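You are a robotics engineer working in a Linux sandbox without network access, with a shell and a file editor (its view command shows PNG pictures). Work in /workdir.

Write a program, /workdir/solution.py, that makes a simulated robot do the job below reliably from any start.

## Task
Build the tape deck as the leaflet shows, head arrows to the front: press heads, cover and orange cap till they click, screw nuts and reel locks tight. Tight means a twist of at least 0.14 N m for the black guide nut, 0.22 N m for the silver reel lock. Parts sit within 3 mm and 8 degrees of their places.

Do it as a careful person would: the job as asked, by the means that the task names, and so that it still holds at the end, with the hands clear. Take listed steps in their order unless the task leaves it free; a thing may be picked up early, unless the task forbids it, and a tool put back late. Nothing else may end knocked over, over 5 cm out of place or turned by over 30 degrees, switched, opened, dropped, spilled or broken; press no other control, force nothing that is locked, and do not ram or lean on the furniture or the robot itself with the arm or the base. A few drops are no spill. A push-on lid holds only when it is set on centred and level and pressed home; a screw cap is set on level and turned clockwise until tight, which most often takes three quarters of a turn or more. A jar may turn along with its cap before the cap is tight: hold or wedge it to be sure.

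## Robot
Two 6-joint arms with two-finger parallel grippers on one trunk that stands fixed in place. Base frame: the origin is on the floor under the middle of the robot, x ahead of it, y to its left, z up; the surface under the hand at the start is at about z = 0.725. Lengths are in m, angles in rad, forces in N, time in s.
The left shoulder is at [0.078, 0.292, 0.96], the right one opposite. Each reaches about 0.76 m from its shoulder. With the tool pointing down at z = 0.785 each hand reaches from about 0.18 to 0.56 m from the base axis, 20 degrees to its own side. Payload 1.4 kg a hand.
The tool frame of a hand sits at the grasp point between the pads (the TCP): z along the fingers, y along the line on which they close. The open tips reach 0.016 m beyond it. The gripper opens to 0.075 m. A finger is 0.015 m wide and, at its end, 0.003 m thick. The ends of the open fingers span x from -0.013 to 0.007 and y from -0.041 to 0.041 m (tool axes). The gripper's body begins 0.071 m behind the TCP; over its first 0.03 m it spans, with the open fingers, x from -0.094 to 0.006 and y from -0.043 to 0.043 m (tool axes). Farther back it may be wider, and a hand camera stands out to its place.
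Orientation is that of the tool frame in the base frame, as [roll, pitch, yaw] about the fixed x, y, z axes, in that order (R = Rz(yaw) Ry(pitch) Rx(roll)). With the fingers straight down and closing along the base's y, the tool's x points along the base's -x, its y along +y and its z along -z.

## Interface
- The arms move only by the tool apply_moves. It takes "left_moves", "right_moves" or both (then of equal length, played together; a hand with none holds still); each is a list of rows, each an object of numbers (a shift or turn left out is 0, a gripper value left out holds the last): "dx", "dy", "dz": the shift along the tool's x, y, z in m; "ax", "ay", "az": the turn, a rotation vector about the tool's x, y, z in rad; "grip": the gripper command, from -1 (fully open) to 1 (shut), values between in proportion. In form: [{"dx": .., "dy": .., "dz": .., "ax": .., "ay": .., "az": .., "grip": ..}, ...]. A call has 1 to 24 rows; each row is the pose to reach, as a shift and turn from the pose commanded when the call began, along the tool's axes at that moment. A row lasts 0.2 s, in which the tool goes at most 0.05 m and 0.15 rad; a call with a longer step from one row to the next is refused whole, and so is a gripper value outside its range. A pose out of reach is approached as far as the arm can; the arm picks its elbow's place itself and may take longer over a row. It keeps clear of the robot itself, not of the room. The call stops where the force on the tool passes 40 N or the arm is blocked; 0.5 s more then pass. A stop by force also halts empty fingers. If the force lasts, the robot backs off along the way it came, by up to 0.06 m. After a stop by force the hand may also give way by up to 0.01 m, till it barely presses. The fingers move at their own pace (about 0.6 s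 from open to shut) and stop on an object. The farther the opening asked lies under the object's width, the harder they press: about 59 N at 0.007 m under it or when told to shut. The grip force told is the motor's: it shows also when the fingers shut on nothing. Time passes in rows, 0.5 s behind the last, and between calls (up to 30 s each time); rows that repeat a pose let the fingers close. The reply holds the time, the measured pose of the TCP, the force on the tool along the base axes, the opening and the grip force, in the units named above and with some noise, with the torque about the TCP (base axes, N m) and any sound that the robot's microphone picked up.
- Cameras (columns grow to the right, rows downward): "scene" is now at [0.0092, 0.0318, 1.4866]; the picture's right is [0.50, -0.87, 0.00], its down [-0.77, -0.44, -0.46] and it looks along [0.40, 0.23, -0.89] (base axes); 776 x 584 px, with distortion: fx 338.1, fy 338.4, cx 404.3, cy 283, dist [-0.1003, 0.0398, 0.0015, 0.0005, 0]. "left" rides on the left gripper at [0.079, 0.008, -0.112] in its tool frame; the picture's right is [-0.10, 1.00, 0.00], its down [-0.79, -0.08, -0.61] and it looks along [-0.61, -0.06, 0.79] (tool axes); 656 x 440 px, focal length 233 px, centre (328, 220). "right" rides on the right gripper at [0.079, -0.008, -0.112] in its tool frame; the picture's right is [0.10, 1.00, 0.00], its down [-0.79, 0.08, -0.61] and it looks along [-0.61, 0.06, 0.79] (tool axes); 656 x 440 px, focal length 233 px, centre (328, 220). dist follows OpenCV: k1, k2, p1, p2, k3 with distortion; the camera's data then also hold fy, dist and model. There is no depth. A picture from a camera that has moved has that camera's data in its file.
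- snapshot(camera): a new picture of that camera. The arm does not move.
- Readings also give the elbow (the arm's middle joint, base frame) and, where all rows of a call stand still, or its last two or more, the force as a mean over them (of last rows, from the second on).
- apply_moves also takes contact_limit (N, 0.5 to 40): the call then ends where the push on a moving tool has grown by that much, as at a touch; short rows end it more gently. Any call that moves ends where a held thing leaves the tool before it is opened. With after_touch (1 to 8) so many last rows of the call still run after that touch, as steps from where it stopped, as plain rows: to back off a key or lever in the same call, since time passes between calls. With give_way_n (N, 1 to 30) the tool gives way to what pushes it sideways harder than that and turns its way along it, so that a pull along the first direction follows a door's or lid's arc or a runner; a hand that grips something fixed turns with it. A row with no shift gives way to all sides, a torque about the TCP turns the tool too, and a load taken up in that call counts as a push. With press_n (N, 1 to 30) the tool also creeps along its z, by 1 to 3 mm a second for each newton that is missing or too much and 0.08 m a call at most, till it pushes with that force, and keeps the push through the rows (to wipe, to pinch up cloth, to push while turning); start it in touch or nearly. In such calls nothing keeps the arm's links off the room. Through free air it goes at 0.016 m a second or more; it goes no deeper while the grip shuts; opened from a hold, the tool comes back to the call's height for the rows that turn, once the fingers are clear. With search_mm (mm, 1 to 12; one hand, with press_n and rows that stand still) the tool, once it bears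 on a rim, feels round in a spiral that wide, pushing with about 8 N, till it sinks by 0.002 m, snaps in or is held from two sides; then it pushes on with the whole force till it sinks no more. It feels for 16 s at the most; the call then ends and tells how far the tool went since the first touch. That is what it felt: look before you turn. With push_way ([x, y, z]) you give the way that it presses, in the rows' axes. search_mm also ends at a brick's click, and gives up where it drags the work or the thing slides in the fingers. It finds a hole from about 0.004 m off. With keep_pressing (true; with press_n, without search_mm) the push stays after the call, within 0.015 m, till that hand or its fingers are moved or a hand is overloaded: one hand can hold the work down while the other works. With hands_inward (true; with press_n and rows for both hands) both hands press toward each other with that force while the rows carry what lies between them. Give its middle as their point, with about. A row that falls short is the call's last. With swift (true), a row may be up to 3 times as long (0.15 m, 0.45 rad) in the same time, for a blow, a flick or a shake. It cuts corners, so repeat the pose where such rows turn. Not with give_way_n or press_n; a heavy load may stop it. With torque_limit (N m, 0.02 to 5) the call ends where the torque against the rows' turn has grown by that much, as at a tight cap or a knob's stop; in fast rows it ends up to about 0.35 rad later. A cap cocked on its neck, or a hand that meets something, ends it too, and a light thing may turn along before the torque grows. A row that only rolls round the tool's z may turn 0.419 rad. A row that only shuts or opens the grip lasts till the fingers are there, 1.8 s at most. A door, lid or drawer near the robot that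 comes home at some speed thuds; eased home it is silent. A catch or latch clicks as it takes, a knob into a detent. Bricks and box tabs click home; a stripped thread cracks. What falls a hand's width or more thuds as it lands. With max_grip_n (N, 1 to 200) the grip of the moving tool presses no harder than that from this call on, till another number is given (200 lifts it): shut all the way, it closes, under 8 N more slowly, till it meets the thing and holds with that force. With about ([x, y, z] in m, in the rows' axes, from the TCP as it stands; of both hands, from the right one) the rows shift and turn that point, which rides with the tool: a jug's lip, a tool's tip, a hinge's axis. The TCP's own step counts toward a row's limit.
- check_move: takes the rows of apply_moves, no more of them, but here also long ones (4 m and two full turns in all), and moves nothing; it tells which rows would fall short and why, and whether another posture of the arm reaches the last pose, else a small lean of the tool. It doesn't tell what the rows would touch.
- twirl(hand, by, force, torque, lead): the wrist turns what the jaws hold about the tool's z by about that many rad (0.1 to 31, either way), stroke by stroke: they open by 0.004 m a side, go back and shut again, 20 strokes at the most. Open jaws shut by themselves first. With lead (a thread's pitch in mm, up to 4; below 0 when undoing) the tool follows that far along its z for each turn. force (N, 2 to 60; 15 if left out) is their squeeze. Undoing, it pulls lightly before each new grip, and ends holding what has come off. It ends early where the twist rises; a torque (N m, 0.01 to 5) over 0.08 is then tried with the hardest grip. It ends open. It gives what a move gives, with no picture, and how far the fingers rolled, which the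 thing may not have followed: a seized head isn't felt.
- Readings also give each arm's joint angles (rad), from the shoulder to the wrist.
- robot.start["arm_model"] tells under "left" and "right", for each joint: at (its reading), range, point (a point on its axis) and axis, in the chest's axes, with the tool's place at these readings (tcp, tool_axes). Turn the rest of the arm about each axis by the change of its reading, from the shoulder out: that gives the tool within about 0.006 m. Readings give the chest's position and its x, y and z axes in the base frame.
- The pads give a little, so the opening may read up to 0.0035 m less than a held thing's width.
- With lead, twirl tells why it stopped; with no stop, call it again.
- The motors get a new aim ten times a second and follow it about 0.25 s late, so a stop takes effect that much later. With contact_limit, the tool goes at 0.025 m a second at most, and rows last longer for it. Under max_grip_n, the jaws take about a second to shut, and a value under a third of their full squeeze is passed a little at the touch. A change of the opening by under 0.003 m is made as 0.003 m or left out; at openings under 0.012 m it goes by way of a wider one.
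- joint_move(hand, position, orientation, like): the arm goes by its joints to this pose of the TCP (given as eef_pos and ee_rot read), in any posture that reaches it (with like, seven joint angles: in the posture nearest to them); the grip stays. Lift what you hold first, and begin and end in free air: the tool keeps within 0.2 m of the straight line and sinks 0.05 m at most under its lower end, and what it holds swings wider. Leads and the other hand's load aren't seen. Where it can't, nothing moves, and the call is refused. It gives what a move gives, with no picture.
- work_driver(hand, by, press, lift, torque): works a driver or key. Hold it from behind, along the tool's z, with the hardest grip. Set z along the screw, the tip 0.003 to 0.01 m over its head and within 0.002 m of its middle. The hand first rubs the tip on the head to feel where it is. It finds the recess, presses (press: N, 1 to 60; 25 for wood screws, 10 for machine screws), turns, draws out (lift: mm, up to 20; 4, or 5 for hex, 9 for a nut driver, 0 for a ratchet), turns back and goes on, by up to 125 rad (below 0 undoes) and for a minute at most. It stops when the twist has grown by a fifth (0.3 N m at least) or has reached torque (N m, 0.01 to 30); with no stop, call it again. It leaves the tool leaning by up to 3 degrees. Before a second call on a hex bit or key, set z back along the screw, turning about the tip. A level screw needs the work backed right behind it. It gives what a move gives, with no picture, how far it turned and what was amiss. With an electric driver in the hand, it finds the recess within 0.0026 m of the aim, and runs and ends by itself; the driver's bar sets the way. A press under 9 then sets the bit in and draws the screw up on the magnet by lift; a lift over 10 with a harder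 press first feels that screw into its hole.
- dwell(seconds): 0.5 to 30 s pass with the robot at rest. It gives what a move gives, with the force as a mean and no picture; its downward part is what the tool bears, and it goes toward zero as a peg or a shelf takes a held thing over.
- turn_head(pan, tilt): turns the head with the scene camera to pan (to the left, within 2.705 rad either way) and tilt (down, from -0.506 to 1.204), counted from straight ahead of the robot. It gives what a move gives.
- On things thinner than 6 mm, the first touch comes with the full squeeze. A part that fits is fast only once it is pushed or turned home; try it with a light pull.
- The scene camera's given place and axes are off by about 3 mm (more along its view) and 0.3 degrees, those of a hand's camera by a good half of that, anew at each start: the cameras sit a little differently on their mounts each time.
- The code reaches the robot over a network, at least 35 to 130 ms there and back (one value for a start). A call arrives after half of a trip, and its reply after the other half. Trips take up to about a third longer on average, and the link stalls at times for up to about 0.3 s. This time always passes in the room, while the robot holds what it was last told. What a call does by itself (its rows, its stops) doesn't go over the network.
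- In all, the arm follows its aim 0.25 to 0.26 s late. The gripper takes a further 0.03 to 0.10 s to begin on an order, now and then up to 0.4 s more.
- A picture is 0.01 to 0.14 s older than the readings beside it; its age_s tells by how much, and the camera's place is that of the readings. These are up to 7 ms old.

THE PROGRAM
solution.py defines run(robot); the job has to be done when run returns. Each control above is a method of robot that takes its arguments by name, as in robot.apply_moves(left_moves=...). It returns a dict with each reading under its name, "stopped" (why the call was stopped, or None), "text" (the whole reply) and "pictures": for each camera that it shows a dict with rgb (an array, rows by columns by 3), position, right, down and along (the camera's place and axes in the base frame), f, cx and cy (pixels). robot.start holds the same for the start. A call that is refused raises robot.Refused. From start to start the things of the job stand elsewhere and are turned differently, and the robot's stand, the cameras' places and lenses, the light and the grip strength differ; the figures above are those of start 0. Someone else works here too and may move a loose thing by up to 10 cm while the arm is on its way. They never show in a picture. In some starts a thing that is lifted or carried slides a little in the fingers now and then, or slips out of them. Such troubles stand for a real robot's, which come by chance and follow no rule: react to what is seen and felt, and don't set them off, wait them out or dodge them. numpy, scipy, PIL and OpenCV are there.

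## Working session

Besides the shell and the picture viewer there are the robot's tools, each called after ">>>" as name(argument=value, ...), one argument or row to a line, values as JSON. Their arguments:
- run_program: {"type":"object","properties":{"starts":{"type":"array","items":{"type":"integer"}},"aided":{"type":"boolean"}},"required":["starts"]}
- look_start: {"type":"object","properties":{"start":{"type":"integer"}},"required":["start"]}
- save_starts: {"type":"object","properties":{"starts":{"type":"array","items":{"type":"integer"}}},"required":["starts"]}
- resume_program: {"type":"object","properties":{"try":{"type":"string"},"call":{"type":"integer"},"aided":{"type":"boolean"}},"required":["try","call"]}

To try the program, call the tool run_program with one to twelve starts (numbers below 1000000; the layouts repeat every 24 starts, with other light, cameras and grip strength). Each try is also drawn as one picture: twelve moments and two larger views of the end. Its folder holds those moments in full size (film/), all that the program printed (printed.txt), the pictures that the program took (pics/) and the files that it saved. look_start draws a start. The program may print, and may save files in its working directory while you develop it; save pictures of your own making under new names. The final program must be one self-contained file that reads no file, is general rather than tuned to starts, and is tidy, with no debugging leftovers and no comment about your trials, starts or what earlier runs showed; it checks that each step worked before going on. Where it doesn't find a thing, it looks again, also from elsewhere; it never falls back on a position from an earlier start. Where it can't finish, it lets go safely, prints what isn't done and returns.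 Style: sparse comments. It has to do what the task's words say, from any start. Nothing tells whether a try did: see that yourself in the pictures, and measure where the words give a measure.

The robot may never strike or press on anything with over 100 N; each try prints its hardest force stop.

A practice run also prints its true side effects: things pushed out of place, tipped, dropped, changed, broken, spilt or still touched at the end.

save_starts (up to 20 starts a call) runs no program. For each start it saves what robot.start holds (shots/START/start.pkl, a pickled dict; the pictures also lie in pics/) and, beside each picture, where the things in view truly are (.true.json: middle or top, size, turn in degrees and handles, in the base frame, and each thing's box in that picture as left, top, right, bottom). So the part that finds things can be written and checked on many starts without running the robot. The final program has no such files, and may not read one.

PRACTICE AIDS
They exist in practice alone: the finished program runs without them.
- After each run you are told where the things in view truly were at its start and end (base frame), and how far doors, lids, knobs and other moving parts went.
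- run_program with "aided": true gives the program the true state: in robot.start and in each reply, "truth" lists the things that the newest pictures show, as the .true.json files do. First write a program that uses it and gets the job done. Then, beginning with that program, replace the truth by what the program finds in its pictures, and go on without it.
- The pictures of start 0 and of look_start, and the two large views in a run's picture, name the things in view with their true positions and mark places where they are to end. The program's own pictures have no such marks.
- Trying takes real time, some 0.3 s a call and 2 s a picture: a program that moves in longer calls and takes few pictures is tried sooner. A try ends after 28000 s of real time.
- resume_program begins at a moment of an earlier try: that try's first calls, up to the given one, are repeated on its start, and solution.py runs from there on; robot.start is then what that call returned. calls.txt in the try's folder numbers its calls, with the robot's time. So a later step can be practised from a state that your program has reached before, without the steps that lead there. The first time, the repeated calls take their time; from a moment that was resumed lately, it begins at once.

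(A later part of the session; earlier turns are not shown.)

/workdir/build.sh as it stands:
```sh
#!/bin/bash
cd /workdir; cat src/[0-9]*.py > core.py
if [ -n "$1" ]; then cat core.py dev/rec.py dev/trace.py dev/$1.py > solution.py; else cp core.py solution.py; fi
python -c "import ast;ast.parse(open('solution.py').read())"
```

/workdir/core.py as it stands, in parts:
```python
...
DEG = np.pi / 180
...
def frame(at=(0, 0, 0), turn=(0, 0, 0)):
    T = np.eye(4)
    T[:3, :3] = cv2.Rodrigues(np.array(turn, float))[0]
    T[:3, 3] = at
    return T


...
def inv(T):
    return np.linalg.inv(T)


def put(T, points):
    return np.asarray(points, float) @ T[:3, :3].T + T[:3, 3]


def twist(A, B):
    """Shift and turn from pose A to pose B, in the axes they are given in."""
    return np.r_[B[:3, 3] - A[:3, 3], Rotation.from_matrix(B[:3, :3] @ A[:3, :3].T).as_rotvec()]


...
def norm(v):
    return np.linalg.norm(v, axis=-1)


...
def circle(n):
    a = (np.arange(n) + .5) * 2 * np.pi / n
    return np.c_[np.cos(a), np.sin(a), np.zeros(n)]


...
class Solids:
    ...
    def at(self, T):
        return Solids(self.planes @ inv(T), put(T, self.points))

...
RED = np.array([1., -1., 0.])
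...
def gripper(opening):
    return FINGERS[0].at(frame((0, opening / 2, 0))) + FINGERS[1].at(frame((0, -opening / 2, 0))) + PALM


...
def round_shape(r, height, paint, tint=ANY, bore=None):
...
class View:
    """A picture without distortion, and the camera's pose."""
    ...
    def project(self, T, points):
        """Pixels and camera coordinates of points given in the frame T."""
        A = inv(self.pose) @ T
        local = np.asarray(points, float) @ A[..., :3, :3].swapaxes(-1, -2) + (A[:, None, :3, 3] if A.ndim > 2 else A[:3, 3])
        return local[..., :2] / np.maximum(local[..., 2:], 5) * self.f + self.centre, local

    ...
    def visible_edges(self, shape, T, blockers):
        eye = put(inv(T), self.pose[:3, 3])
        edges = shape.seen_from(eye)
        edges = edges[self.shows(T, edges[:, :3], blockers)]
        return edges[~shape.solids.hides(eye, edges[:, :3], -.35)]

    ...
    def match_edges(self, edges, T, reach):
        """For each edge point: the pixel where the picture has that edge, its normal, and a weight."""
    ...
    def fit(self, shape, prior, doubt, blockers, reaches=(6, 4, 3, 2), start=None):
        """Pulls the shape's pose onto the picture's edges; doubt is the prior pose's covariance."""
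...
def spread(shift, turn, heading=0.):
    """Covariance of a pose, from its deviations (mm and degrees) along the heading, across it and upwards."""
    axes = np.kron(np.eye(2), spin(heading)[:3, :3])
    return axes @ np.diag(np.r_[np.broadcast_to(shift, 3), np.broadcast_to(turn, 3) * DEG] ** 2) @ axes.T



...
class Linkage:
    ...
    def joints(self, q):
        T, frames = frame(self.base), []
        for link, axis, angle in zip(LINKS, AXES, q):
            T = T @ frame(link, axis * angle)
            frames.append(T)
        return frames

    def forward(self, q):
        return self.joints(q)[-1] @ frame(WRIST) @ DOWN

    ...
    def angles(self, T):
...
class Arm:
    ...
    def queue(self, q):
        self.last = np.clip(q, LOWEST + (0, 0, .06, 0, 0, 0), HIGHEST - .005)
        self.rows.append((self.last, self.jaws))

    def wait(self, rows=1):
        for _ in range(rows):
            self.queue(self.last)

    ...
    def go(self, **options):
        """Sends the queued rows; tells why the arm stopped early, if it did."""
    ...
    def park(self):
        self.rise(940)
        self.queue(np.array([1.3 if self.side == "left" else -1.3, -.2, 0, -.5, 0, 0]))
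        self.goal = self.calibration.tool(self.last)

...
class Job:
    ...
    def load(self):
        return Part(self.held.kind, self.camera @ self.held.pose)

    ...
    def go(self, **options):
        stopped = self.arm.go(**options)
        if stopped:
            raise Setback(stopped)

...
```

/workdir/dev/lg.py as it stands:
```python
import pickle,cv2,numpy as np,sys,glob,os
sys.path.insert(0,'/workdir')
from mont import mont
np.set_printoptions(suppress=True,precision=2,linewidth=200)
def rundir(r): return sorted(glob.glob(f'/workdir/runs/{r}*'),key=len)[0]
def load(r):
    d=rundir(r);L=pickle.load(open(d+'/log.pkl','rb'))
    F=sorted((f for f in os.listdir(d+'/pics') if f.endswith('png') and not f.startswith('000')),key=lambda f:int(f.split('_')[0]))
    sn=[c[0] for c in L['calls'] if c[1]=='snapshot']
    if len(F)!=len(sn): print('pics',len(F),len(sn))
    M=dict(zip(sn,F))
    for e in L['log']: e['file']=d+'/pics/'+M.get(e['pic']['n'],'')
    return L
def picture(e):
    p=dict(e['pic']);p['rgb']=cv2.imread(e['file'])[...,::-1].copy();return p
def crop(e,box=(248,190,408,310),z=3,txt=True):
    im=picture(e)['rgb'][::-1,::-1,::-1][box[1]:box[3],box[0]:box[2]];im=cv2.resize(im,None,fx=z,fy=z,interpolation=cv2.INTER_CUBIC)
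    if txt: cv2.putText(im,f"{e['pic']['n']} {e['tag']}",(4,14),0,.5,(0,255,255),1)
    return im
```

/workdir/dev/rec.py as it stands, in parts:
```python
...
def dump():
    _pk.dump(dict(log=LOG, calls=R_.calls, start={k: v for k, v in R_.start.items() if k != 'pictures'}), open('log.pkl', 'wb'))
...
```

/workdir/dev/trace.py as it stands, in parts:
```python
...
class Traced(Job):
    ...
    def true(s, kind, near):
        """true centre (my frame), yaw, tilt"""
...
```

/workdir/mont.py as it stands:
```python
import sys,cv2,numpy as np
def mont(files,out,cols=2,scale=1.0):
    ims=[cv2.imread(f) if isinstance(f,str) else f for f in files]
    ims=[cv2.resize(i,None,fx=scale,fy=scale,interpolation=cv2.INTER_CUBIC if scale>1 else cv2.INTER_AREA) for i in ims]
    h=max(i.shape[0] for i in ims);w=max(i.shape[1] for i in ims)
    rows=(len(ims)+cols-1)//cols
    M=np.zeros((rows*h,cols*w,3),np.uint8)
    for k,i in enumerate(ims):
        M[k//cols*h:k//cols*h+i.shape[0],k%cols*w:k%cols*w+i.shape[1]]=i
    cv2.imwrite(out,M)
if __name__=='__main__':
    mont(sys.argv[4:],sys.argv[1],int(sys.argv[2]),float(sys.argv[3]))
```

```bash
cd /workdir && cat runs/011_start0/out.txt | cut -c1-200 | sed -n 8,200p | grep -v "look "; echo; cat runs/011_start13/out.txt | cut -c1-200 | grep -v "look " | sed -n '/== 11/,$p'
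```

```text
22 SURVEY [] head cover 0.92 [509.  -2. 753.] t0; empty gold reel 0.87 [603.  -2. 750.] t0; silver reel lock 0.93 [451. -57. 746.] t0; black erase head 0.94 [510. 538. 748.] t0; full silver reel 0.78 
22 == 8 brass spacer clock 68.7 cpu 19.68
25  inspect 0.83 moved [ 0.8 -0.3 -0.3] true-est [1.5 3.9 1.2] yaw -128 tilt 0/0 []
25  plan True [319.  -5. 730.] pitch 0.04 take 17.76 32.0 [-48.  51.  -4. -49.  -3.   6.] place 35.13 32.0 [-22.  46. -11. -37.  -4.  -5.]
29   load 0.42 change [ 0.1 -0.   0. ] true-est [1.3 3.2 0.3] yaw -128 tilt 0/0 offset 
29  picked 13.7 tool-take [-0.78 -0.32  0.53]
31   load 0.38 change [ 0.  -0.   0.2] true-est [-1.   0.6  2.4] yaw -125 tilt 1/1 offset [ 0.5  1.4 48.6]
33   load 0.54 change [ 1.2 -0.8 -3.5] true-est [-2.8  1.7  5.6] yaw -125 tilt 1/10 offset [ 2.  -1.2 34.4]
35   load 0.43 change [-0.5  0.6  3.6] true-est [-1.4  0.7  2.7] yaw -125 tilt 11/10 offset [ 0.3  0.8 42.4]
37   load 0.34 change [ 1.6 -1.1 -1.5] true-est [-3.6  1.8  4. ] yaw -126 tilt 2/19 offset [ 1.5 -1.6 36.3]
39   load 0.54 change [-1.7  1.   1.6] true-est [-0.9  0.   3.7] yaw -126 tilt 13/13 offset [ 8.6 -0.5 40.4]
40  PECK [0. 0. 0.] depth 1.2 offset [-4.87  2.78 33.8 ] F [-0.5  1.3  1.7]
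41    truth peck [-3.5  3.  37.1] -110 16
43   load 0.45 change [ 2.1 -1.1 -1.7] true-est [-3.4  1.9  3.8] yaw -126 tilt 2/18 offset [ 1.4 -1.7 34.5]
45   load 0.52 change [-1.9  1.2  2.2] true-est [0.1 0.3 1.9] yaw -125 tilt 15/14 offset [ 2.6  2.3 40.2]
47   load 0.43 change [ 2.3 -1.4 -1.8] true-est [-3.   1.3  3.4] yaw -126 tilt 5/15 offset [ 0.7 -2.  36.8]
49   load 0.49 change [-1.7  1.   2.2] true-est [-0.6 -0.2  2.3] yaw -125 tilt 14/14 offset [ 3.3  0.8 40.8]
50  PECK [0. 0. 0.] depth 1.36 offset [-1.53  0.64 33.64] F [ 4.  -0.9  3.8]
51    truth peck [-0.4  1.  36. ] -109 15
53   load 0.57 change [-0.1  0.2 -0. ] true-est [-0.7  0.7  1. ] yaw -124 tilt 2/3 offset [-0.8  1.4 36. ]
55   load 0.52 change [ 0. -0.  0.] true-est [-0.6 -0.2  0.6] yaw -124 tilt 0/1 offset [ 1.2 -0.8 40.4]
56  PECK [ 1.1 -0.7  0. ] depth 5.99 offset [ 1.46 -1.21 29.01] F [-2.4  1.4  0.1]
57    truth peck [ 0.5 -0.  30. ] -109 0
58  lowered [ 1.3  -1.5  -1.23] [-2.   1.1  0.5]
61  SITS brass spacer 0.48 [ 0.04 -0.08  1.97] truth (array([0., 0., 0.]), -19, 0)
61 == 10 guide roller clock 130.7 cpu 22.43
63  inspect 0.43 moved [ 3.7 -0.1  5.7] true-est [-1.2  4.6 -2.8] yaw 78 tilt 0/29 [('black erase head', 0.35), ('guide roller', 0.4), ('capstan sleeve', 0.31)]
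63  plan False [306. -75. 739.] pitch 5.0 take 20.73 44.0 [-57.  56. -14. -49.  -5. -11.] place 21.57 44.0 [-49.  52.   6. -36.   0.  -6.]
71   load 0.26 change [-0.  -1.2 -3.5] true-est [1.  5.9 2.3] yaw 77 tilt 0/4 offset 
71  picked 24.8 tool-take [-0.94 -2.09  1.39]
75  inspect 0.87 moved [-1.8  7.   3.3] true-est [2.2 0.6 0.7] yaw -177 tilt 0/0 [('capstan sleeve', 0.33)]
77  inspect 0.45 moved [ 3.1 -0.2  0.3] true-est [-1.   0.8  0.7] yaw -177 tilt 0/0 [('silver reel lock', 0.29), ('guide roller', 0.36)]
77  plan True [250. 108. 737.] pitch 0.02 take 17.62 44.0 [-44.  30.  37. -70.  -4.   3.] place 33.2 44.0 [-22.  46. -12. -35.  -4.  -5.]
79 SETBACK it is not between the fingers
80 == 10 guide roller clock 166.0 cpu 25.69
82  inspect 0.85 moved [ 3.4 -2.7  1.1] true-est [-1.4 -2.1  0.6] yaw -145 tilt 0/0 [('silver reel lock', 0.41)]
82  plan True [317. 558. 736.] pitch 0.13 take 19.89 44.0 [ 48.  46.   6. -55.  -4.   0.] place 33.65 44.0 [-22.  46. -12. -35.  -4.  -5.]
86   load 0.63 change [-0.   0.3 -0.1] true-est [ 0.4 -3.9 -0. ] yaw -146 tilt 0/1 offset 
86  picked 24.4 tool-take [-0.76  0.61  0.36]
89   load 0.36 change [ 0.3  0.2 -1.7] true-est [-1.9  0.6  2.9] yaw -146 tilt 1/2 offset [ 0.5  1.4 38.1]
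91   load 0.34 change [-0.   0.2  3.5] true-est [-1.6  0.1 -0.7] yaw -144 tilt 1/22 offset [ 2.8 -0.6 32.3]
93   load 0.66 change [-0.5 -0.1 -2.1] true-est [-0.7  0.1  1.9] yaw -145 tilt 14/12 offset [ 5.8 -3.2 23.2]
95   load 0.56 change [-0.2  0.3 -0. ] true-est [-0.9  0.3  1.8] yaw -147 tilt 8/7 offset [-6.3  3.2 28.4]
97   load 0.44 change [ 0.  0. -0.] true-est [-0.6  0.   1.3] yaw -147 tilt 4/3 offset [-3.1  1.1 29.8]
98  PECK [0. 0. 0.] depth 4.13 offset [ 1.47 -0.63 20.87] F [-0.2  0.3 -0.3]
99    truth peck [ 0.4  0.  23. ] 139 3
100  lowered [ 1.16 -0.48 -1.11] [-0.2  0.1 -0.2]
103  SITS guide roller 0.54 [0.09 0.07 0.13] truth (array([ 0.,  0., -0.]), -131, 0)
103 == 12 black guide nut clock 203.0 cpu 26.63
105  inspect 0.76 moved [ 0.5  0.6 -0.5] true-est [-0.5  3.2  1.5] yaw -90 tilt 0/0 [('capstan sleeve', 0.29)]
105  plan True [395. -57. 743.] pitch 0.02 take 26.65 43.0 [-50.  65. -36. -32.  -4. -52.] place 34.03 43.0 [-22.  44. -14. -32.  -4.  -5.]
113   load 0.66 change [-0.2 -1.4  0.3] true-est [1.7 4.7 3.4] yaw -88 tilt 1/20 offset 
113  picked 24.0 tool-take [-2.   -0.06 -1.97]
116   load 0.89 change [ 0.9 -0.5  0.9] true-est [-2.7  1.6  3.4] yaw -88 tilt 12/26 offset [11.8 -0.1 23.7]
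118   load 0.92 change [-1.1  0.6 -0.7] true-est [-0.9  0.7  4.1] yaw -89 tilt 14/6 offset [ 3.9  5.3 11.4]
120   load 0.92 change [-0.  0. -0.] true-est [-1.   0.4  4. ] yaw -89 tilt 14/5 offset [ 1.9  4.4 10.5]
122   load 0.9 change [ 1.  -0.6  0.8] true-est [-2.7  1.   3.5] yaw -87 tilt 12/26 offset [12.5 -1.5 13.6]
124   load 0.95 change [-0.3  0.2  1.5] true-est [-1.5  0.8  1.6] yaw -87 tilt 14/25 offset [ 8.4  3.1 10.4]
125  PECK [2.5 4.3 0. ] depth -1.07 offset [ 2.09  7.04 10.07] F [-6.1  2.2  2.4]
126    truth peck [-2.8  8.  11.5] -14 15
128   load 0.92 change [ 0.1 -0.2  0. ] true-est [-2.1  1.6  2.5] yaw -87 tilt 12/26 offset [15.9 -4.8  8.5]
130   load 0.94 change [ 0.1 -0.   0. ] true-est [-2.4  1.3  2.9] yaw -87 tilt 14/24 offset [ 5.1 -3.4  9.2]
132   load 0.91 change [ 0.  0. -0.] true-est [-2.5  0.8  3.1] yaw -87 tilt 15/24 offset [ 0.3 -0.8 13. ]
132 SETBACK a pose is out of reach
136  inspect 0.64 moved [-0.4 -1.  -0. ] true-est [-2.5  2.9  3.2] yaw -15 tilt 0/0 []
136 == 12 black guide nut clock 255.7 cpu 28.2
138  inspect 0.70 moved [-1.   3.1  0.4] true-est [-1.5 -0.2  2.8] yaw -15 tilt 0/0 [('capstan sleeve', 0.26)]
138  plan True [290. 203. 732.] pitch 0.03 take 21.52 43.0 [-18.  27.  43. -72.  -4.  21.] place 34.56 43.0 [-22.  44. -14. -32.  -4.  -5.]
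142   load 0.51 change [ 0.1 -0.  -1.8] true-est [-1.7  0.5  5.3] yaw -14 tilt 0/20 offset 
142  picked 24.1 tool-take [-0.28  0.33  0.03]
145   load 0.94 change [ 1.2 -0.6  3.9] true-est [-1.6  0.7  0.5] yaw -15 tilt 13/27 offset [12.8  0.8 24.6]
147   load 0.95 change [ 0.5 -0.2 -1.3] true-est [-1.8  1.   1.9] yaw -13 tilt 16/24 offset [ 6.6  2.9 10.1]
149   load 0.96 change [-0.4  0.3  1.5] true-est [-1.1  0.3  1.1] yaw -13 tilt 15/26 offset [11.   0.5 13.9]
151   load 0.96 change [-0.1  0.   0.1] true-est [-1.1  1.2  0.8] yaw -13 tilt 16/25 offset [ 7.9  1.6 10.2]
151 SETBACK a pose is out of reach
155  inspect 0.61 moved [ 1.1 -0.9 -0. ] true-est [-2.6  2.1  3.2] yaw -44 tilt 0/0 [('capstan sleeve', 0.31)]
156 END 295.1 29.65

51 == 11 black guide nut clock 107.3 cpu 20.03
53  inspect 0.74 moved [-0.5 -3.   0.5] true-est [-0.4 -0.7 -0.2] yaw -90 tilt 0/0 [('capstan sleeve', 0.25)]
53  plan True [393. 589. 744.] pitch 0.03 take 23.14 43.0 [ 39.  63. -31. -31.   1.  -8.] place 31.49 43.0 [ 14.  44. -12. -30.   1.   1.]
61   load 0.92 change [ 2.2  1.2 -1.8] true-est [-3.1 -3.8  3.1] yaw -86 tilt 0/30 offset 
61  picked 24.8 tool-take [1.36 2.47 0.38]
63   load 0.99 change [-0.1 -0.   0.1] true-est [-2.2 -1.   4.2] yaw -88 tilt 12/18 offset [ 5.3  7.5 20.6]
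65   load 1.0 change [ 0. -0. -0.] true-est [-2.5 -1.   4.9] yaw -88 tilt 13/17 offset [ 5.5  6.5 12.9]
67   load 0.99 change [-0.  0. -0.] true-est [-2.9 -1.   5.4] yaw -88 tilt 13/17 offset [ 5.9  6.6 10.3]
69   load 0.99 change [-0. -0.  0.] true-est [-2.4 -0.9  5. ] yaw -88 tilt 13/17 offset [ 5.5  6.4 12.8]
71   load 0.98 change [ 0.  0. -0.] true-est [-2.4 -1.4  5.2] yaw -88 tilt 13/17 offset [ 6.4  5.8 12.6]
72  PECK [-1.3  4.8  0. ] depth 3.13 offset [-1.05  4.86  5.87] F [2.7 0.  2.5]
73    truth peck [-4.9  3.  10.5] -108 14
75   load 0.99 change [-1.1 -0.3 -0. ] true-est [-1.6 -0.8  2.2] yaw -88 tilt 13/17 offset [ 4.6  2.3 11.6]
77   load 0.99 change [-0.  0.  0.] true-est [-1.4 -1.1  1.6] yaw -88 tilt 13/17 offset [ 6.4  1.6 12.2]
79   load 0.99 change [ 0. -0. -0.] true-est [-1.6 -0.7  2.2] yaw -88 tilt 14/17 offset [ 4.6  1.1 11.6]
81   load 0.97 change [-0.1  0.1  0. ] true-est [-1.1 -1.1  2.3] yaw -88 tilt 13/17 offset [ 6.2 -0.4 11.4]
82  PECK [0. 0. 0.] depth 0.79 offset [2.74 0.46 8.21] F [9.3 1.8 2.4]
83    truth peck [ 0.1 -2.   9.5] -108 12
85   load 0.97 change [-0.4 -0.1  0. ] true-est [-0.9 -0.4  1.6] yaw -88 tilt 14/17 offset [ 5.9  0.9 12.2]
87   load 0.99 change [ 0.1 -0.   0. ] true-est [-1.2 -0.5  1.3] yaw -88 tilt 13/17 offset [4.1 0.9 8.5]
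89   load 0.99 change [-0. -0.  0.] true-est [-1.3 -1.2  0.8] yaw -88 tilt 13/17 offset [ 6.4  1.7 12.9]
91   load 0.98 change [ 0.  0. -0.] true-est [-1.1 -0.9  0.9] yaw -88 tilt 13/17 offset [ 5.1  1.4 10.9]
92  PECK [0. 0. 0.] depth 2.12 offset [3.1  0.8  6.88] F [-0.9  0.3  1.6]
93    truth peck [ 1.1 -0.   8.5] -108 13
94  STROKE False M [-0.04 -0.13  0.09] F [ 2.8 -1.  -0.4] heading -104.97 pads [-2.23 -2.98 13.43] 25.1 
95    truth stroke [ 0.  -0.   5.5] 139 0
101  STROKE False M [-0.17 -0.08  0.07] F [4.1 0.3 0.2] heading -104.7 pads [-0.23  1.75  9.11] 24.6 
102    truth stroke [ 0.  -0.   5.5] -90 0
108  STROKE False M [ 0.01 -0.16  0.1 ] F [ 4.5  1.  -0.5] heading -104.59 pads [-0.33  2.38  9.2 ] 25.1 
109    truth stroke [ 0.  -0.   4.5] 41 0
115  STROKE False M [-0.1  -0.1   0.02] F [-3.1  0.2  0.4] heading -104.43 pads [-0.25  0.12 10.  ] 24.9 
116    truth stroke [ 0.  -0.   4.5] 173 0
122  STROKE False M [-0.17 -0.23  0.08] F [-5.4  0.   0. ] heading -104.93 pads [-0.45  0.43  8.69] 24.6 
123    truth stroke [ 0.  -0.   3.5] -57 0
129  STROKE False M [ 0.01 -0.05  0.13] F [-3.3 -0.8  0.7] heading -104.71 pads [-0.62  2.48  9.31] 25.1 
130    truth stroke [ 0.  -0.   2.5] 75 0
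136  STROKE False M [-0.04 -0.01  0.12] F [6.  0.9 2. ] heading -104.7 pads [-0.6   1.03 10.33] 24.6 
137    truth stroke [ 0.  -0.   2.5] -152 0
143  STROKE False M [-0.09 -0.17  0.07] F [ 1.3 -0.3  0.1] heading -104.4 pads [-0.67  1.95  8.98] 24.9 
144    truth stroke [ 0.  -0.   1.5] -22 0
150  STROKE False M [-0.03 -0.15  0.09] F [ 3.9  1.4 -0.2] heading -104.71 pads [-0.62  1.94  9.11] 25.1 
151    truth stroke [ 0.  -0.   0.5] 109 0
157  STROKE False M [-0.06 -0.07  0.26] F [3.2 0.4 0.4] heading -103.62 pads [-0.16  0.97  9.41] 24.8 
158    truth stroke [ 0.  -0.   0.5] -116 0
163    !! apply_moves stopped in row 15 (left hand): the held thing left the tool; the commanded pose is now the measured one {'stopped in row 15 (left hand)': 'the held thing left the tool; the comma
163  STROKE True M [-0.08 -0.06  0.06] F [-10.7  -2.1   0.1] heading 9.24 pads [18.82  1.47 11.86] 0.0 
164    truth stroke [ 0.  -0.   0.5] -118 0
165   twist 2.0 [-0.08  0.03  0.06] [ 0.3 -0.4  0.6] 
166   twist 2.01 [-0.01  0.    0.05] [ 0.1 -0.1  0.1] 
167   twist 2.0 [ 0.   -0.02  0.03] [0.7 0.5 0.9] 
168   twist 1.94 [0.   0.05 0.04] [ 0.9 -0.4  0.5] 
169   twist 2.18 [0.01 0.   0.03] [0.7 0.3 1. ] 
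170   twist 2.28 [ 0.02 -0.01  0.08] [-0.6  0.2  0.8] 
171   twist 2.12 [0.05 0.02 0.02] [0.8 0.  0.5] 
172   twist 1.7 [ 0.01  0.02 -0.01] [-0.5 -0.2  0.6] 
173   twist 2.08 [-0.07  0.05  0.05] [7.9 3.3 0. ] 
174   twist 1.94 [-0.02  0.02  0.03] [ 9.2  3.1 -0.5] 
175   twist 2.13 [-0.05  0.03 -0.03] [6.9 2.3 0.4] 
176   twist 2.12 [0.   0.04 0.04] [0.7 0.9 1.7] 
177    truth nottight [ 0.  -0.   0.5] -118 0
181    !! apply_moves stopped in row 14 (left hand): the held thing left the tool; the commanded pose is now the measured one {'stopped in row 14 (left hand)': 'the held thing left the tool; the comma
181  STROKE True M [ 0.01 -0.07  0.  ] F [ 0.2  0.1 -0.2] heading 16.64 pads [19.43  6.57 12.03] 0.0 
182    truth stroke [ 0.  -0.   0.5] -121 0
183   twist 2.09 [ 0.03 -0.02 -0.01] [-4.8 -0.3  0.4] 
184   twist 1.99 [0.02 0.07 0.05] [-1.8 -0.6  1.4] 
185   twist 1.89 [-0.03  0.03  0.02] [0.2 0.9 0.7] 
186   twist 2.13 [ 0.07 -0.03  0.01] [0.3 0.4 0.8] 
187   twist 2.05 [ 0.02 -0.06  0.02] [-0.6  0.8  0.6] 
188   twist 1.95 [ 0.04 -0.04  0.04] [-0.5  0.2  0.7] 
189   twist 2.05 [ 0.03 -0.08  0.06] [-1.   0.8  0.6] 
190   twist 1.82 [0.   0.02 0.02] [-0.7 -0.4  0. ] 
191   twist 2.09 [ 0.   -0.07  0.04] [-3.6 -0.6  1.2] 
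192   twist 2.11 [ 0.04 -0.06  0.04] [-3.3 -0.1 -0.4] 
193   twist 1.87 [-0.02 -0.03  0.03] [-2.   0.   0.8] 
194   twist 2.02 [ 0.08 -0.02  0.01] [-1.9 -0.4  0.5] 
195    truth nottight [ 0.  -0.   0.5] -121 0
200  STROKE False M [-0.06  0.04  0.19] F [8.7 0.2 0.2] heading -104.26 pads [-2.37 -1.73  9.73] 24.4 
201    truth stroke [ 0.  -0.   0.5] -121 0
207  STROKE False M [-0.05 -0.02  0.14] F [5.8 0.  0.8] heading -104.68 pads [-1.32 -2.05 10.18] 24.6 
208    truth stroke [ 0.  -0.   0.5] -121 0
212 SETBACK it does not get tight
213 == 11 black guide nut clock 416.1 cpu 23.25
215  inspect 0.62 moved [4.2 5.4 0.4] true-est [-0.4  0.4  0.4] yaw -90 tilt 0/0 [('capstan sleeve', 0.27)]
215  plan True [393. -54. 744.] pitch 0.02 take 30.04 43.0 [-41.  67. -38. -28.   1.  72.] place 34.37 43.0 [ 14.  44. -13. -29.   1.   2.]
221   load 0.73 change [ 1.2  0.5 -0.1] true-est [-2.1 -1.1  2.9] yaw -86 tilt 0/30 offset 
221  picked 25.1 tool-take [-1.49 -0.28  0.8 ]
224   load 0.97 change [-0.2 -0.1  0.2] true-est [-1.8 -1.3  3.9] yaw -88 tilt 13/18 offset [ 3.1  5.8 22.9]
226   load 0.99 change [0. 0. 0.] true-est [-1.7 -1.2  3.3] yaw -88 tilt 13/17 offset [ 3.9  5.7 13.5]
228   load 0.97 change [ 0.  0. -0.] true-est [-1.7 -1.1  3.2] yaw -88 tilt 13/17 offset [ 4.8  5.6 12.6]
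230   load 0.96 change [-0. -0.  0.] true-est [-1.7 -1.3  3.2] yaw -88 tilt 13/17 offset [ 4.8  5.8 12.6]
232   load 0.96 change [ 0.  0. -0.] true-est [-2.6 -1.2  3.5] yaw -88 tilt 13/18 offset [ 5.7  6.7 12.3]
233  PECK [-1.3  4.8  0. ] depth -3.09 offset [ 4.52  7.21 12.09] F [5.1 0.6 3.5]
234    truth peck [0.  0.  0.5] -121 0
236   load 0.99 change [1.4 0.3 2.6] true-est [-2.8 -1.4  4.5] yaw -86 tilt 10/27 offset [ 7.   2.1 15.7]
238   load 0.99 change [ 0.1 -0.  -0. ] true-est [-2.8 -1.4  4.6] yaw -86 tilt 10/27 offset [ 8.9  1.2 13.5]
240   load 0.99 change [-0.  0.  0.] true-est [-3.  -0.8  4.9] yaw -86 tilt 10/27 offset [10.1  1.6 11.3]
240 SETBACK a pose is out of reach
244  inspect 0.69 moved [-4.6 -5.3  0. ] true-est [-0.6 -0.9  2.3] yaw -91 tilt 0/0 []
245 END 469.7 25.53
```

```bash
cd /workdir && python dev/show.py wide 011_start2 53 55 011_start3 27 near 011_start2 53 55 011_start3 27 011_start0 63 77 79 && grep SURVEY runs/011_start2/out.txt | head -1; python - <<'E'
import pickle,numpy as np
s=pickle.load(open('/workdir/shots/2/start.pkl','rb'))
for j in s['arm_model']['left']['joints'] if 'joints' in s['arm_model']['left'] else s['arm_model']['left']: print(j)
import json
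for t in json.load(open('/workdir/shots/2/pics/000_scene.true.json')): 
    if 'roller' in t['name']: print(t)
E
grep -h "out of reach" runs/011_start2/out.txt | cut -c1-330 | head -4
```

```text
25 SURVEY [] head cover 0.98 [510.  -2. 752.] t0; rubber pinch roller 0.99 [453.   3. 744.] t0; empty gold reel 0.84 [605.  -3. 748.] t0; black erase head 0.96 [512. 536. 748.] t0; silver reel lock 0.93 [454. -56. 744.] t0; green playback head 0.95 [512. 483. 748.] t0; full silver reel 0.82 [608. 537. 749.] t0; guide roller 0.93 [ 347. -118.  734.] t0; red record head 0.88 [513. 587. 748.] t0; silver reel lock 0.82 [458. 592. 744.] t0; orange roller cap 0.89 [454. 508. 742.] t0; guide roller 0.77 [626. 241. 801.] t44; brass spacer 0.87 [410. 709. 730.] t0; black guide nut 0.62 [400. 591. 744.] t0; brass spacer 0.69 [311.  53. 730.] t0; black guide nut 0.54 [394. -59. 744.] t0; capstan sleeve 0.63 [451.  51. 748.] t0
at
range
point
axis
slides
tcp
tool_axes
106    !! apply_moves stopped in row 13 (left hand): the arm was blocked; the commanded pose is now the measured one {'left hand out of reach, approached as far as the arm can': "row 12 (row 12: the arm would meet the robot's body; short by 0.007 m and 0.035 rad)", 'stops so far': 1, 'stopped in row 13 (left hand)': 'the arm was
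107    !! apply_moves None {'left hand out of reach, approached as far as the arm can': "row 12 (row 12: the arm would meet the robot's body; short by 0.009 m and 0.0 rad)", 'stops so far': 1}
113    !! apply_moves None {'left hand out of reach, approached as far as the arm can': 'row 4 (row 4: joint 4 at its end (1 is at the shoulder); short by 0.004 m and 0.052 rad)', 'stops so far': 1}
115    !! apply_moves None {'left hand out of reach, approached as far as the arm can': 'row 1 (row 1: joint 4 at its end (1 is at the shoulder); short by 0.024 m and 0.0 rad)', 'stops so far': 1}Traceback (most recent call last):
  File "<stdin>", line 6, in <module>
TypeError: string indices must be integers, not 'str'
```

View /workdir/v/a.png

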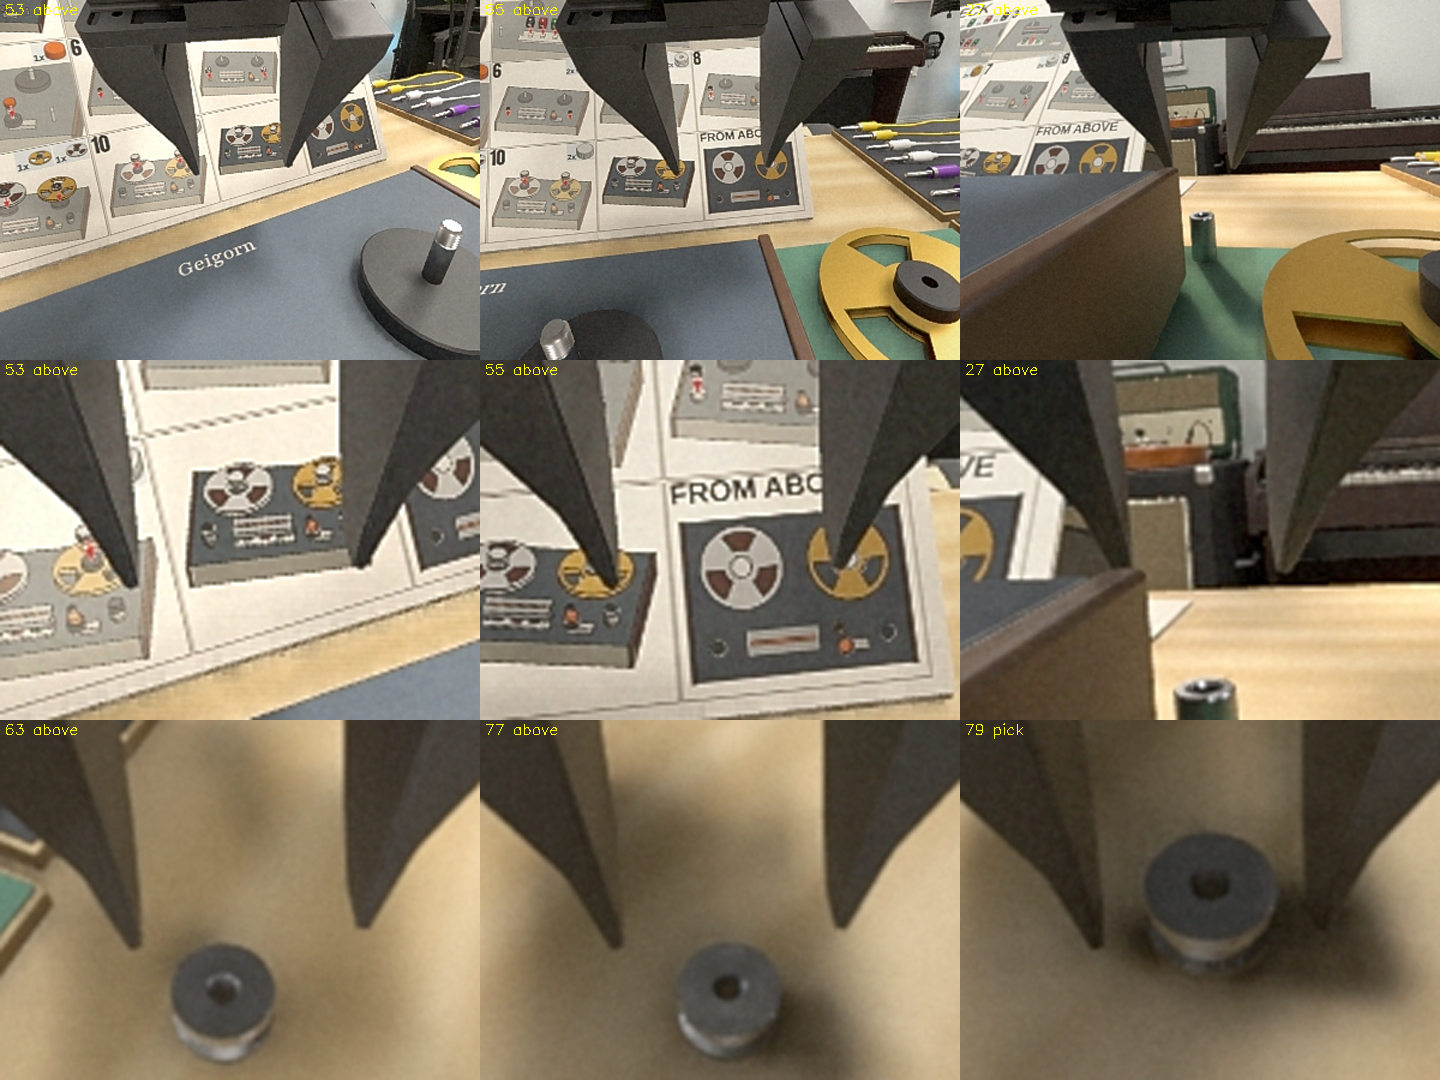

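```bash
cd /workdir && python - <<'E'
import pickle,numpy as np,sys
sys.path.insert(0,'dev')
from lg import *
from core import *
s=pickle.load(open('/workdir/shots/2/start.pkl','rb'))
m=s['arm_model']['left']; print(np.array(m['range'])/DEG, m['at'])
L=load('011_start2'); lk=Linkage('left')
for n,k,kw,r in L['calls']:
    if 104<=n<=140 and k=='apply_moves':
        T=frame(np.array(r['left_eef_pos'])*1e3,Rotation.from_euler('xyz',r['left_ee_rot']).as_rotvec())
        print(n,T[:3,3].round(),(lk.angles(T)/DEG).round(),(np.array(r['left_joint angles'])/DEG).round(), [v[:100] for a,v in r.items() if 'reach' in a], r['left_contact_force'])
E
cat runs/011_start2/calls.txt | sed -n 104,110p | cut -c1-300
```

```text
[[-148.  173.]
 [ -88.  118.]
 [   0.    0.]
 [   2.  175.]
 [ -88.   88.]
 [   2.  178.]
 [-118.  118.]] [-0.68993, 0.08203, 0.0, 1.54392, 1.50744, 1.58232, -0.68871]
105 [441. 301. 821.] [ -1.  15.  44. -98.   2.   1.] [  1.  15.   0. 134.  -8.  92.   1.] [] [-1.4, -2.3, 3.2]
106 [444. 300. 821.] [ -1.  15.  45. -99.   2.   1.] [  1.  15.   0. 135.  -9.  92.   1.] ["row 12 (row 12: the arm would meet the robot's body; short by 0.007 m and 0.035 rad)"] [-0.8, -0.1, 3.2]
107 [269. 499. 829.] [ 45.  -4.  62. -94.  -6. -13.] [-45.  -4.   0. 152.  -4.  84. -13.] ["row 12 (row 12: the arm would meet the robot's body; short by 0.009 m and 0.0 rad)"] [0.7, 0.6, 4.3]
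108 [265. 497. 972.] [ 43. -20.  37. -52.  -3. -14.] [-43. -20.   0. 127.  38.  87. -14.] [] [-0.5, 1.0, -0.8]
109 [265. 497. 972.] [ 43. -20.  37. -52.  -3. -14.] [-43. -20.   0. 127.  38.  87. -14.] [] [-0.9, 0.4, -2.2]
111 [353. 492. 956.] [ 38.  24. -10. -12.   3.  63.] [-38.  25.   0.  80.  78.  93.  63.] [] [-2.2, -1.0, -1.3]
113 [347. 513. 959.] [ 39.  34. -24.  -3.   5.  40.] [-39.  34.   0.  66.  87.  95.  41.] ['row 4 (row 4: joint 4 at its end (1 is at the shoulder); short by 0.004 m and 0.052 rad)'] [-0.7, -2.0, -0.5]
115 [346. 511. 960.] [ 39.  34. -24.  -2.   5.  41.] [-39.  34.   0.  66.  88.  95.  41.] ['row 1 (row 1: joint 4 at its end (1 is at the shoulder); short by 0.024 m and 0.0 rad)'] [-2.0, -2.0, -1.3]
117 [346. 512. 961.] [ 39.  34. -25.  -2.   5.  41.] [-39.  34.   0.  65.  88.  95.  41.] ['row 1 (row 1: joint 4 at its end (1 is at the shoulder); short by 0.019 m and 0.0 rad)'] [-2.7, -2.7, -1.3]
119 [345. 513. 961.] [ 39.  34. -25.  -2.   5.  39.] [-39.  34.   0.  65.  88.  95.  39.] ['row 1 (row 1: joint 4 at its end (1 is at the shoulder); short by 0.004 m and 0.087 rad)'] [1.8, 0.2, 0.8]
121 [344. 512. 961.] [ 39.  34. -25.  -2.   5.  39.] [-39.  34.   0.  65.  88.  95.  39.] ['row 1 (row 1: joint 4 at its end (1 is at the shoulder); short by 0.02 m and 0.0 rad)'] [1.3, 0.6, 1.2]
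123 [344. 511. 963.] [ 39.  34. -24.  -2.   5.  39.] [-39.  34.   0.  66.  88.  94.  39.] ['row 1 (row 1: joint 4 at its end (1 is at the shoulder); short by 0.027 m and 0.0 rad)'] [8.1, 6.9, 2.7]
125 [343. 511. 963.] [ 39.  34. -24.  -2.   5.  39.] [-39.  34.   0.  66.  88.  95.  39.] ['row 1 (row 1: joint 4 at its end (1 is at the shoulder); short by 0.023 m and 0.0 rad)'] [0.7, 0.1, -0.2]
127 [292. 503. 878.] [ 38. -13.  59. -90.   5.  -1.] [-38. -12.   0. 149.   1.  95.  -1.] [] [0.2, -1.0, 1.7]
129 [344. 512. 965.] [ 39.  33. -24.  -2.   5.  38.] [-39.  33.   0.  66.  88.  95.  38.] [] [-2.4, -2.3, -1.7]
131 [292. 503. 879.] [ 40. -13.  59. -90.   1.  -4.] [-40. -13.   0. 149.   0.  92.  -4.] [] [3.7, 0.7, 1.4]
133 [342. 512. 966.] [ 39.  33. -24.  -3.   4.  38.] [-39.  33.   0.  66.  87.  94.  38.] [] [-9.0, -5.3, -3.6]
135 [295. 501. 878.] [ 35. -12.  59. -90.  11.   5.] [-35. -12.   0. 149.   0. 101.   5.] [] [0.4, -1.1, 2.1]
137 [ 287.  440. 1019.] [ 20. -23.  30. -41.  23.  17.] [-20. -23.   0. 120.  49. 113.  17.] [] [-2.0, -0.1, -2.4]
138 [ 290.  440. 1038.] [ 20. -22.  25. -37.  24.  17.] [-20. -22.   0. 115.  53. 114.  17.] [] [-2.7, 0.6, -1.6]
139 [ 194.  544. 1188.] [ 53.  -4. -28.  -3.  16.  10.] [-53.  -4.   0.  61.  87. 106.  10.] ['row 7 (row 7: joint 4 at its end (1 is at the shoulder); short by 0.018 m and 0.035 rad)'] [-1.5, -5.0, -8.5]
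104 194.6 s snapshot
105 197.2 s apply_moves
106 200.6 s apply_moves
107 203.7 s apply_moves
108 209.3 s apply_moves
109 210.1 s apply_moves
110 210.1 s snapshot
```

```bash
cd /workdir && cat > /tmp/size.py <<'E'
import sys;sys.path.insert(0,'/workdir/dev')
from lg import *
from core import *
import core
for run,ns,c0 in [('011_start3',(110,112,114,116),(452,511,737))]:
  L=load(run)
  for e in L['log']:
    if e['pic']['n'] in ns:
        v=View(picture(e),e['cam'],e['gain']); out=[]
        for r in (9,9.3,9.6,10,10.4):
          for h in (10,11,12,13):
            s=round_shape(r,h,'orange',RED)
            f=v.fit(s,frame(c0),spread((5,5,.2),(.1,.1,.01)),gripper(e['opening']).at(e['tool']),(4,3,2,2))
            ed=v.visible_edges(s,f.pose,gripper(e['opening']).at(e['tool'])); p,px,n,w=v.match_edges(ed,f.pose,2)
            m=((v.project(f.pose,p)[0]-px)*n).sum(1)[w>.3]
            out.append((round(float(np.sqrt(np.mean(np.minimum(m**2,1)))),2),r,h,len(m)))
        print(e['pic']['n'],sorted(out)[:4])
E
python /tmp/size.py; grep -v "look " runs/011_start12/out.txt | cut -c1-170 | sed -n '/== 5/,$p' | head -50
```

```text
110 [(0.41, 9.6, 10, 55), (0.52, 9.3, 11, 56), (0.53, 9.3, 10, 56), (0.56, 9.6, 11, 54)]
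112 [(0.42, 9.6, 10, 56), (0.5, 9.6, 13, 49), (0.56, 9.6, 11, 56), (0.57, 9.3, 11, 56)]
114 [(0.43, 9.6, 10, 56), (0.49, 9.6, 13, 49), (0.56, 9.6, 11, 56), (0.58, 9.3, 11, 56)]
116 [(0.41, 9.6, 10, 56), (0.51, 9.6, 13, 51), (0.55, 9.6, 11, 56), (0.57, 9.6, 12, 56)]
45 == 5 rubber pinch roller clock 97.8 cpu 19.91
47  inspect 0.93 moved [0.6 2.  1. ] true-est [ 1.1  3.1 -0.9] yaw -90 tilt 0/0 [('brass spacer', 0.8)]
47  plan True [452.   6. 745.] pitch 0.07 take 28.96 46.0 [-42.  64. -33. -31.   1. -75.] place 38.91 46.0 [-13.  41.  -2. -38.   1.  16.]
49 SETBACK it is not between the fingers
50 == 5 rubber pinch roller clock 109.1 cpu 20.63
52  inspect 0.93 moved [0.9 0.9 0.3] true-est [ 0.2  2.2 -1.2] yaw -90 tilt 0/0 [('brass spacer', 0.74)]
52  plan True [453.   7. 746.] pitch 0.04 take 29.59 46.0 [-42.  65. -33. -31.   1. -75.] place 38.91 46.0 [-13.  41.  -2. -38.   1.  16.]
54 SETBACK it is not between the fingers
55 == 6 orange roller cap clock 117.7 cpu 21.35
58  inspect 0.65 moved [-0.5 -2.2 -1.2]  []
58  plan True [450. 512. 741.] pitch 0.01 take 24.33 38.0 [ 28.  62. -28. -34.   1.   4.] place 33.06 38.0 [-14.  40.  -4. -35.   1.   2.]
66   load 0.38 change [ 2.8  1.7 -2.9]  offset 
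66  picked 17.7 tool-take [ 2.92  1.33 -1.58]
69   load 0.3 change [ 1.9 -0.7 -3.3]  offset [ 7.5  0.3 19.1]
71   load 0.24 change [ 0.4 -0.1 -1.8]  offset [ 7.2 -1.6 11.4]
73   load 0.25 change [-0.  0. -0.]  offset [ 5.9 -1.9 10.2]
75   load 0.26 change [-0. -0.  0.]  offset [ 5.2 -1.9 11.1]
77   load 0.24 change [-0. -0.  0.]  offset [ 7.4 -2.3 13. ]
78  PECK [0. 0. 0.] depth 7.19 offset [-0.01 -0.24  1.81] F [ 1.4 -0.2  1. ]
80  PRESS 20 '' [  6.84  -1.07 -18.34]
81  PRESS 32 '' [  7.45  -1.16 -18.06]
83   load 0.38 change [-2.3  0.6  5.3]  offset [ 5.5 -0.8 18.5]
85   load 0.36 change [ 0. -0.  0.]  offset [ 0.4  0.  12.7]
86  PECK [0. 0. 0.] depth 6.71 offset [1.31 0.64 2.29] F [1.7 0.3 0.3]
88  PRESS 20 '' [  3.18  -0.42 -13.35]
89  PRESS 32 '' [  3.75  -1.38 -13.48]
91   load 0.24 change [ 2.2 -0.6 -5.3]  offset [ 5.4 -1.3  6. ]
93   load 0.38 change [-2.3  0.6  5.3]  offset [ 4.9 -1.  17. ]
95   load 0.26 change [ 2.3 -0.6 -5.2]  offset [ 6.5 -2.2 11.1]
97   load 0.39 change [-2.3  0.6  5.2]  offset [ 2.8 -1.  15.1]
98  PECK [ 1.3 -0.3  0. ] depth 5.32 offset [ 4.3  -0.78  3.68] F [ 4.3 -0.6 -0.3]
100  PRESS 20 '' [10.06 -1.14 -5.68]
101  PRESS 32 '' [ 10.8   -2.47 -11.21]
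103   load 0.43 change [ 3.1 -0.8 -8.9]  offset [ 6.4 -2.   5.4]
105   load 0.4 change [-0.3 -0.   0. ]  offset [11.9 -2.9 11.1]
107   load 0.47 change [ 0.  0. -0.]  offset [13.4 -3.7 11.5]
109   load 0.45 change [ 0. -0.  0.]  offset [12.1 -3.4  9.8]
110  PECK [-1.3  0.3  0. ] depth 5.14 offset [ 3.79 -0.85  3.86] F [ 0.5 -0.4  0.2]
112  PRESS 20 '' [ 12.59  -2.77 -14.12]
113  PRESS 32 '' [ 15.45  -4.03 -20.51]
115   load 0.51 change [-3.4  0.8  8.4]  offset [ 9.8 -0.7 19.2]
117   load 0.44 change [ 0. -0.  0.]  offset [ 2.1 -0.1 12.6]
119   load 0.42 change [ 0. -0.  0.]  offset [ 2.4 -0.  12.1]
121   load 0.44 change [-0.  0. -0.]  offset [ 0.6  0.9 12.5]
122  PECK [0.3 1.3 0. ] depth 4.83 offset [1.08 1.97 4.17] F [-0.9  1.   1.6]
124  PRESS 20 '' [  7.16  -0.78 -12.06]
125  PRESS 32 '' [  7.06  -0.22 -13.62]
127   load 0.46 change [ 0. -0.  0.]  offset [ 0.7 -0.1 11.6]
129   load 0.42 change [-0.  0. -0.]  offset [ 1.7 -2.3 11. ]
131   load 0.37 change [-0.  0. -0.]  offset [ 1.1 -2.  11.9]
```

```bash
cd /workdir && cat > dev/probe.py <<'E'

def run(robot):
    import pickle
    job = Job(robot); arm = job.arms[0]
    for a in job.arms: a.park(); a.go()
    rng = np.random.default_rng(0); out = []
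    for q1 in (0, -.7, .6):
        arm.queue(np.array([q1, .2, .2, -.8, 0, 0])); arm.wait(); arm.go()
        n = 0
        while n < 200:
            q = np.array([q1 / DEG + rng.uniform(-15, 15), rng.uniform(-25, 60), rng.uniform(15, 84), rng.uniform(-150, -30), rng.uniform(-20, 20), rng.uniform(-110, 110) * rng.choice([.3, 1])]) * DEG
            T = arm.linkage.forward(q)
            if not (690 < T[2, 3] < 960 and T[0, 3] > 180 and -T[2, 2] > .45): continue
            n += 1
            row = twist(np.eye(4), inv(arm.aim) @ T) / ([1e3] * 3 + [1] * 3)
            try: r = robot.check_move(left_moves=[dict(zip(("dx", "dy", "dz", "ax", "ay", "az"), row.tolist()))])['text']
            except robot.Refused as e: r = 'refused ' + str(e)
            out.append((q, T, r))
    pickle.dump(out, open('probe.pkl', 'wb'))
E
./build.sh probe
```

```text
(no output)
```

>>> run_program(
  starts=[2],
  aided=true,
)

```text
start 2: the program ran to its end; ended at 49 s after 605 calls; force stops 0; side effects: none; picture: runs/012_start2/film.png
truly, at the start (base frame, m): bare tape deck middle [0.51, 0.27, 0.784], turned -90.0 degrees; brass spacer middle [0.408, 0.706, 0.73], turned 107.0 degrees; guide roller middle [0.348, 0.506, 0.738], turned 94.0 degrees; brass spacer middle [0.314, 0.059, 0.73], turned 112.0 degrees; guide roller middle [0.352, -0.111, 0.733], turned 88.0 degrees; capstan sleeve middle [0.453, 0.058, 0.748], turned -90.0 degrees; rubber pinch roller middle [0.453, 0.007, 0.744], turned -90.0 degrees; full silver reel middle [0.605, 0.538, 0.748], turned -90.0 degrees; empty gold reel middle [0.605, 0.002, 0.748], turned -90.0 degrees; black guide nut middle [0.398, 0.591, 0.743], turned -90.0 degrees; silver reel lock middle [0.455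, 0.592, 0.744], turned -90.0 degrees; black guide nut middle [0.398, -0.051, 0.743], turned -90.0 degrees; silver reel lock middle [0.455, -0.052, 0.744], turned -90.0 degrees; black erase head middle [0.51, 0.537, 0.747], turned -78.0 degrees; red record head middle [0.51, 0.589, 0.747], turned -105.0 degrees; green playback head middle [0.51, 0.485, 0.747], turned -82.0 degrees
truly, at the end (base frame, m): bare tape deck middle [0.51, 0.27, 0.784], turned -90.0 degrees; brass spacer middle [0.408, 0.706, 0.73], turned 107.0 degrees; guide roller middle [0.348, 0.506, 0.738], turned 94.0 degrees; brass spacer middle [0.314, 0.059, 0.73], turned 112.0 degrees; guide roller middle [0.352, -0.111, 0.733], turned 88.0 degrees; capstan sleeve middle [0.453, 0.058, 0.748], turned -90.0 degrees; rubber pinch roller middle [0.453, 0.007, 0.744], turned -90.0 degrees; full silver reel middle [0.605, 0.538, 0.748], turned -90.0 degrees; empty gold reel middle [0.605, 0.002, 0.748], turned -90.0 degrees; black guide nut middle [0.398, 0.591, 0.743], turned -90.0 degrees; silver reel lock middle [0.455, 0.592, 0.744], turned -90.0 degrees; black guide nut middle [0.398, -0.051, 0.743], turned -90.0 degrees; silver reel lock middle [0.455, -0.052, 0.744], turned -90.0 degrees; black erase head middle [0.51, 0.537, 0.747], turned -78.0 degrees; red record head middle [0.51, 0.589, 0.747], turned -105.0 degrees; green playback head middle [0.51, 0.485, 0.747], turned -82.0 degrees
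```

```bash
cd /workdir && cat > /tmp/p.py <<'E'
import pickle,sys,re,collections;sys.path.insert(0,'/workdir')
from core import *
np.set_printoptions(suppress=True,precision=0,linewidth=200)
O=pickle.load(open('runs/012_start2/probe.pkl','rb'))
print(collections.Counter(re.sub(r'[\d.]+','#',r)[:110] for q,T,r in O).most_common(6))
lk=Linkage('left')
rows=[]
for q,T,r in O:
    bad='body' in r
    J=lk.joints(q); cam=put(T,(79,8,-112)); a,b=J[1][:3,3],J[2][:3,3]; c=J[3][:3,3]
    def seg(p,a,b):
        t=np.clip((p-a)@(b-a)/((b-a)@(b-a)),0,1); return norm(p-a-t*(b-a))
    rows.append((bad,seg(cam,a,b),seg(cam,b,c),cam[0],cam[1],cam[2],norm((cam-lk.base)[:2]),*(q/DEG)))
R=np.array(rows); print(R[:,0].sum(),len(R))
import matplotlib
E
python /tmp/p.py 2>&1 | grep -v Traceback | head; cat >> /tmp/p.py <<'E'
E
sed -i 's/^import matplotlib//' /tmp/p.py; cat >> /tmp/p.py <<'E'
im=np.full((700,1400,3),255,np.uint8)
for r in R:
    col=(0,0,255) if r[0] else (0,160,0)
    cv2.circle(im,(int(r[3]*1.5),int(700-(r[5]-700)*1.8)),3,col,-1)
    cv2.circle(im,(int(700+(r[9]-10)*8),int(-r[10]*4.4)),3,col,-1)
for x in range(0,450,50): cv2.putText(im,str(x),(int(x*1.5),695),0,.4,(0,0,0))
for z in range(750,1100,50): cv2.putText(im,str(z),(0,int(700-(z-700)*1.8)),0,.4,(0,0,0))
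for x in range(20,90,10): cv2.putText(im,str(x),(int(700+(x-10)*8),695),0,.4,(0,0,0))
for z in range(30,151,10): cv2.putText(im,str(-z),(700,int(z*4.4)),0,.4,(0,0,0))
cv2.imwrite('v/a.png',im)
E
python /tmp/p.py >/dev/null
```

```text
[('every row is in reach', 506), ("left hand would fall short: row # (row #: the arm would meet the robot's body; short by # m and # rad; no clea", 92), ("left hand would fall short: row # (row #: the arm would meet the robot's body; short by # m and # rad; another", 2)]
94.0 600
  File "/tmp/p.py", line 15, in <module>
    import matplotlib
ModuleNotFoundError: No module named 'matplotlib'
```

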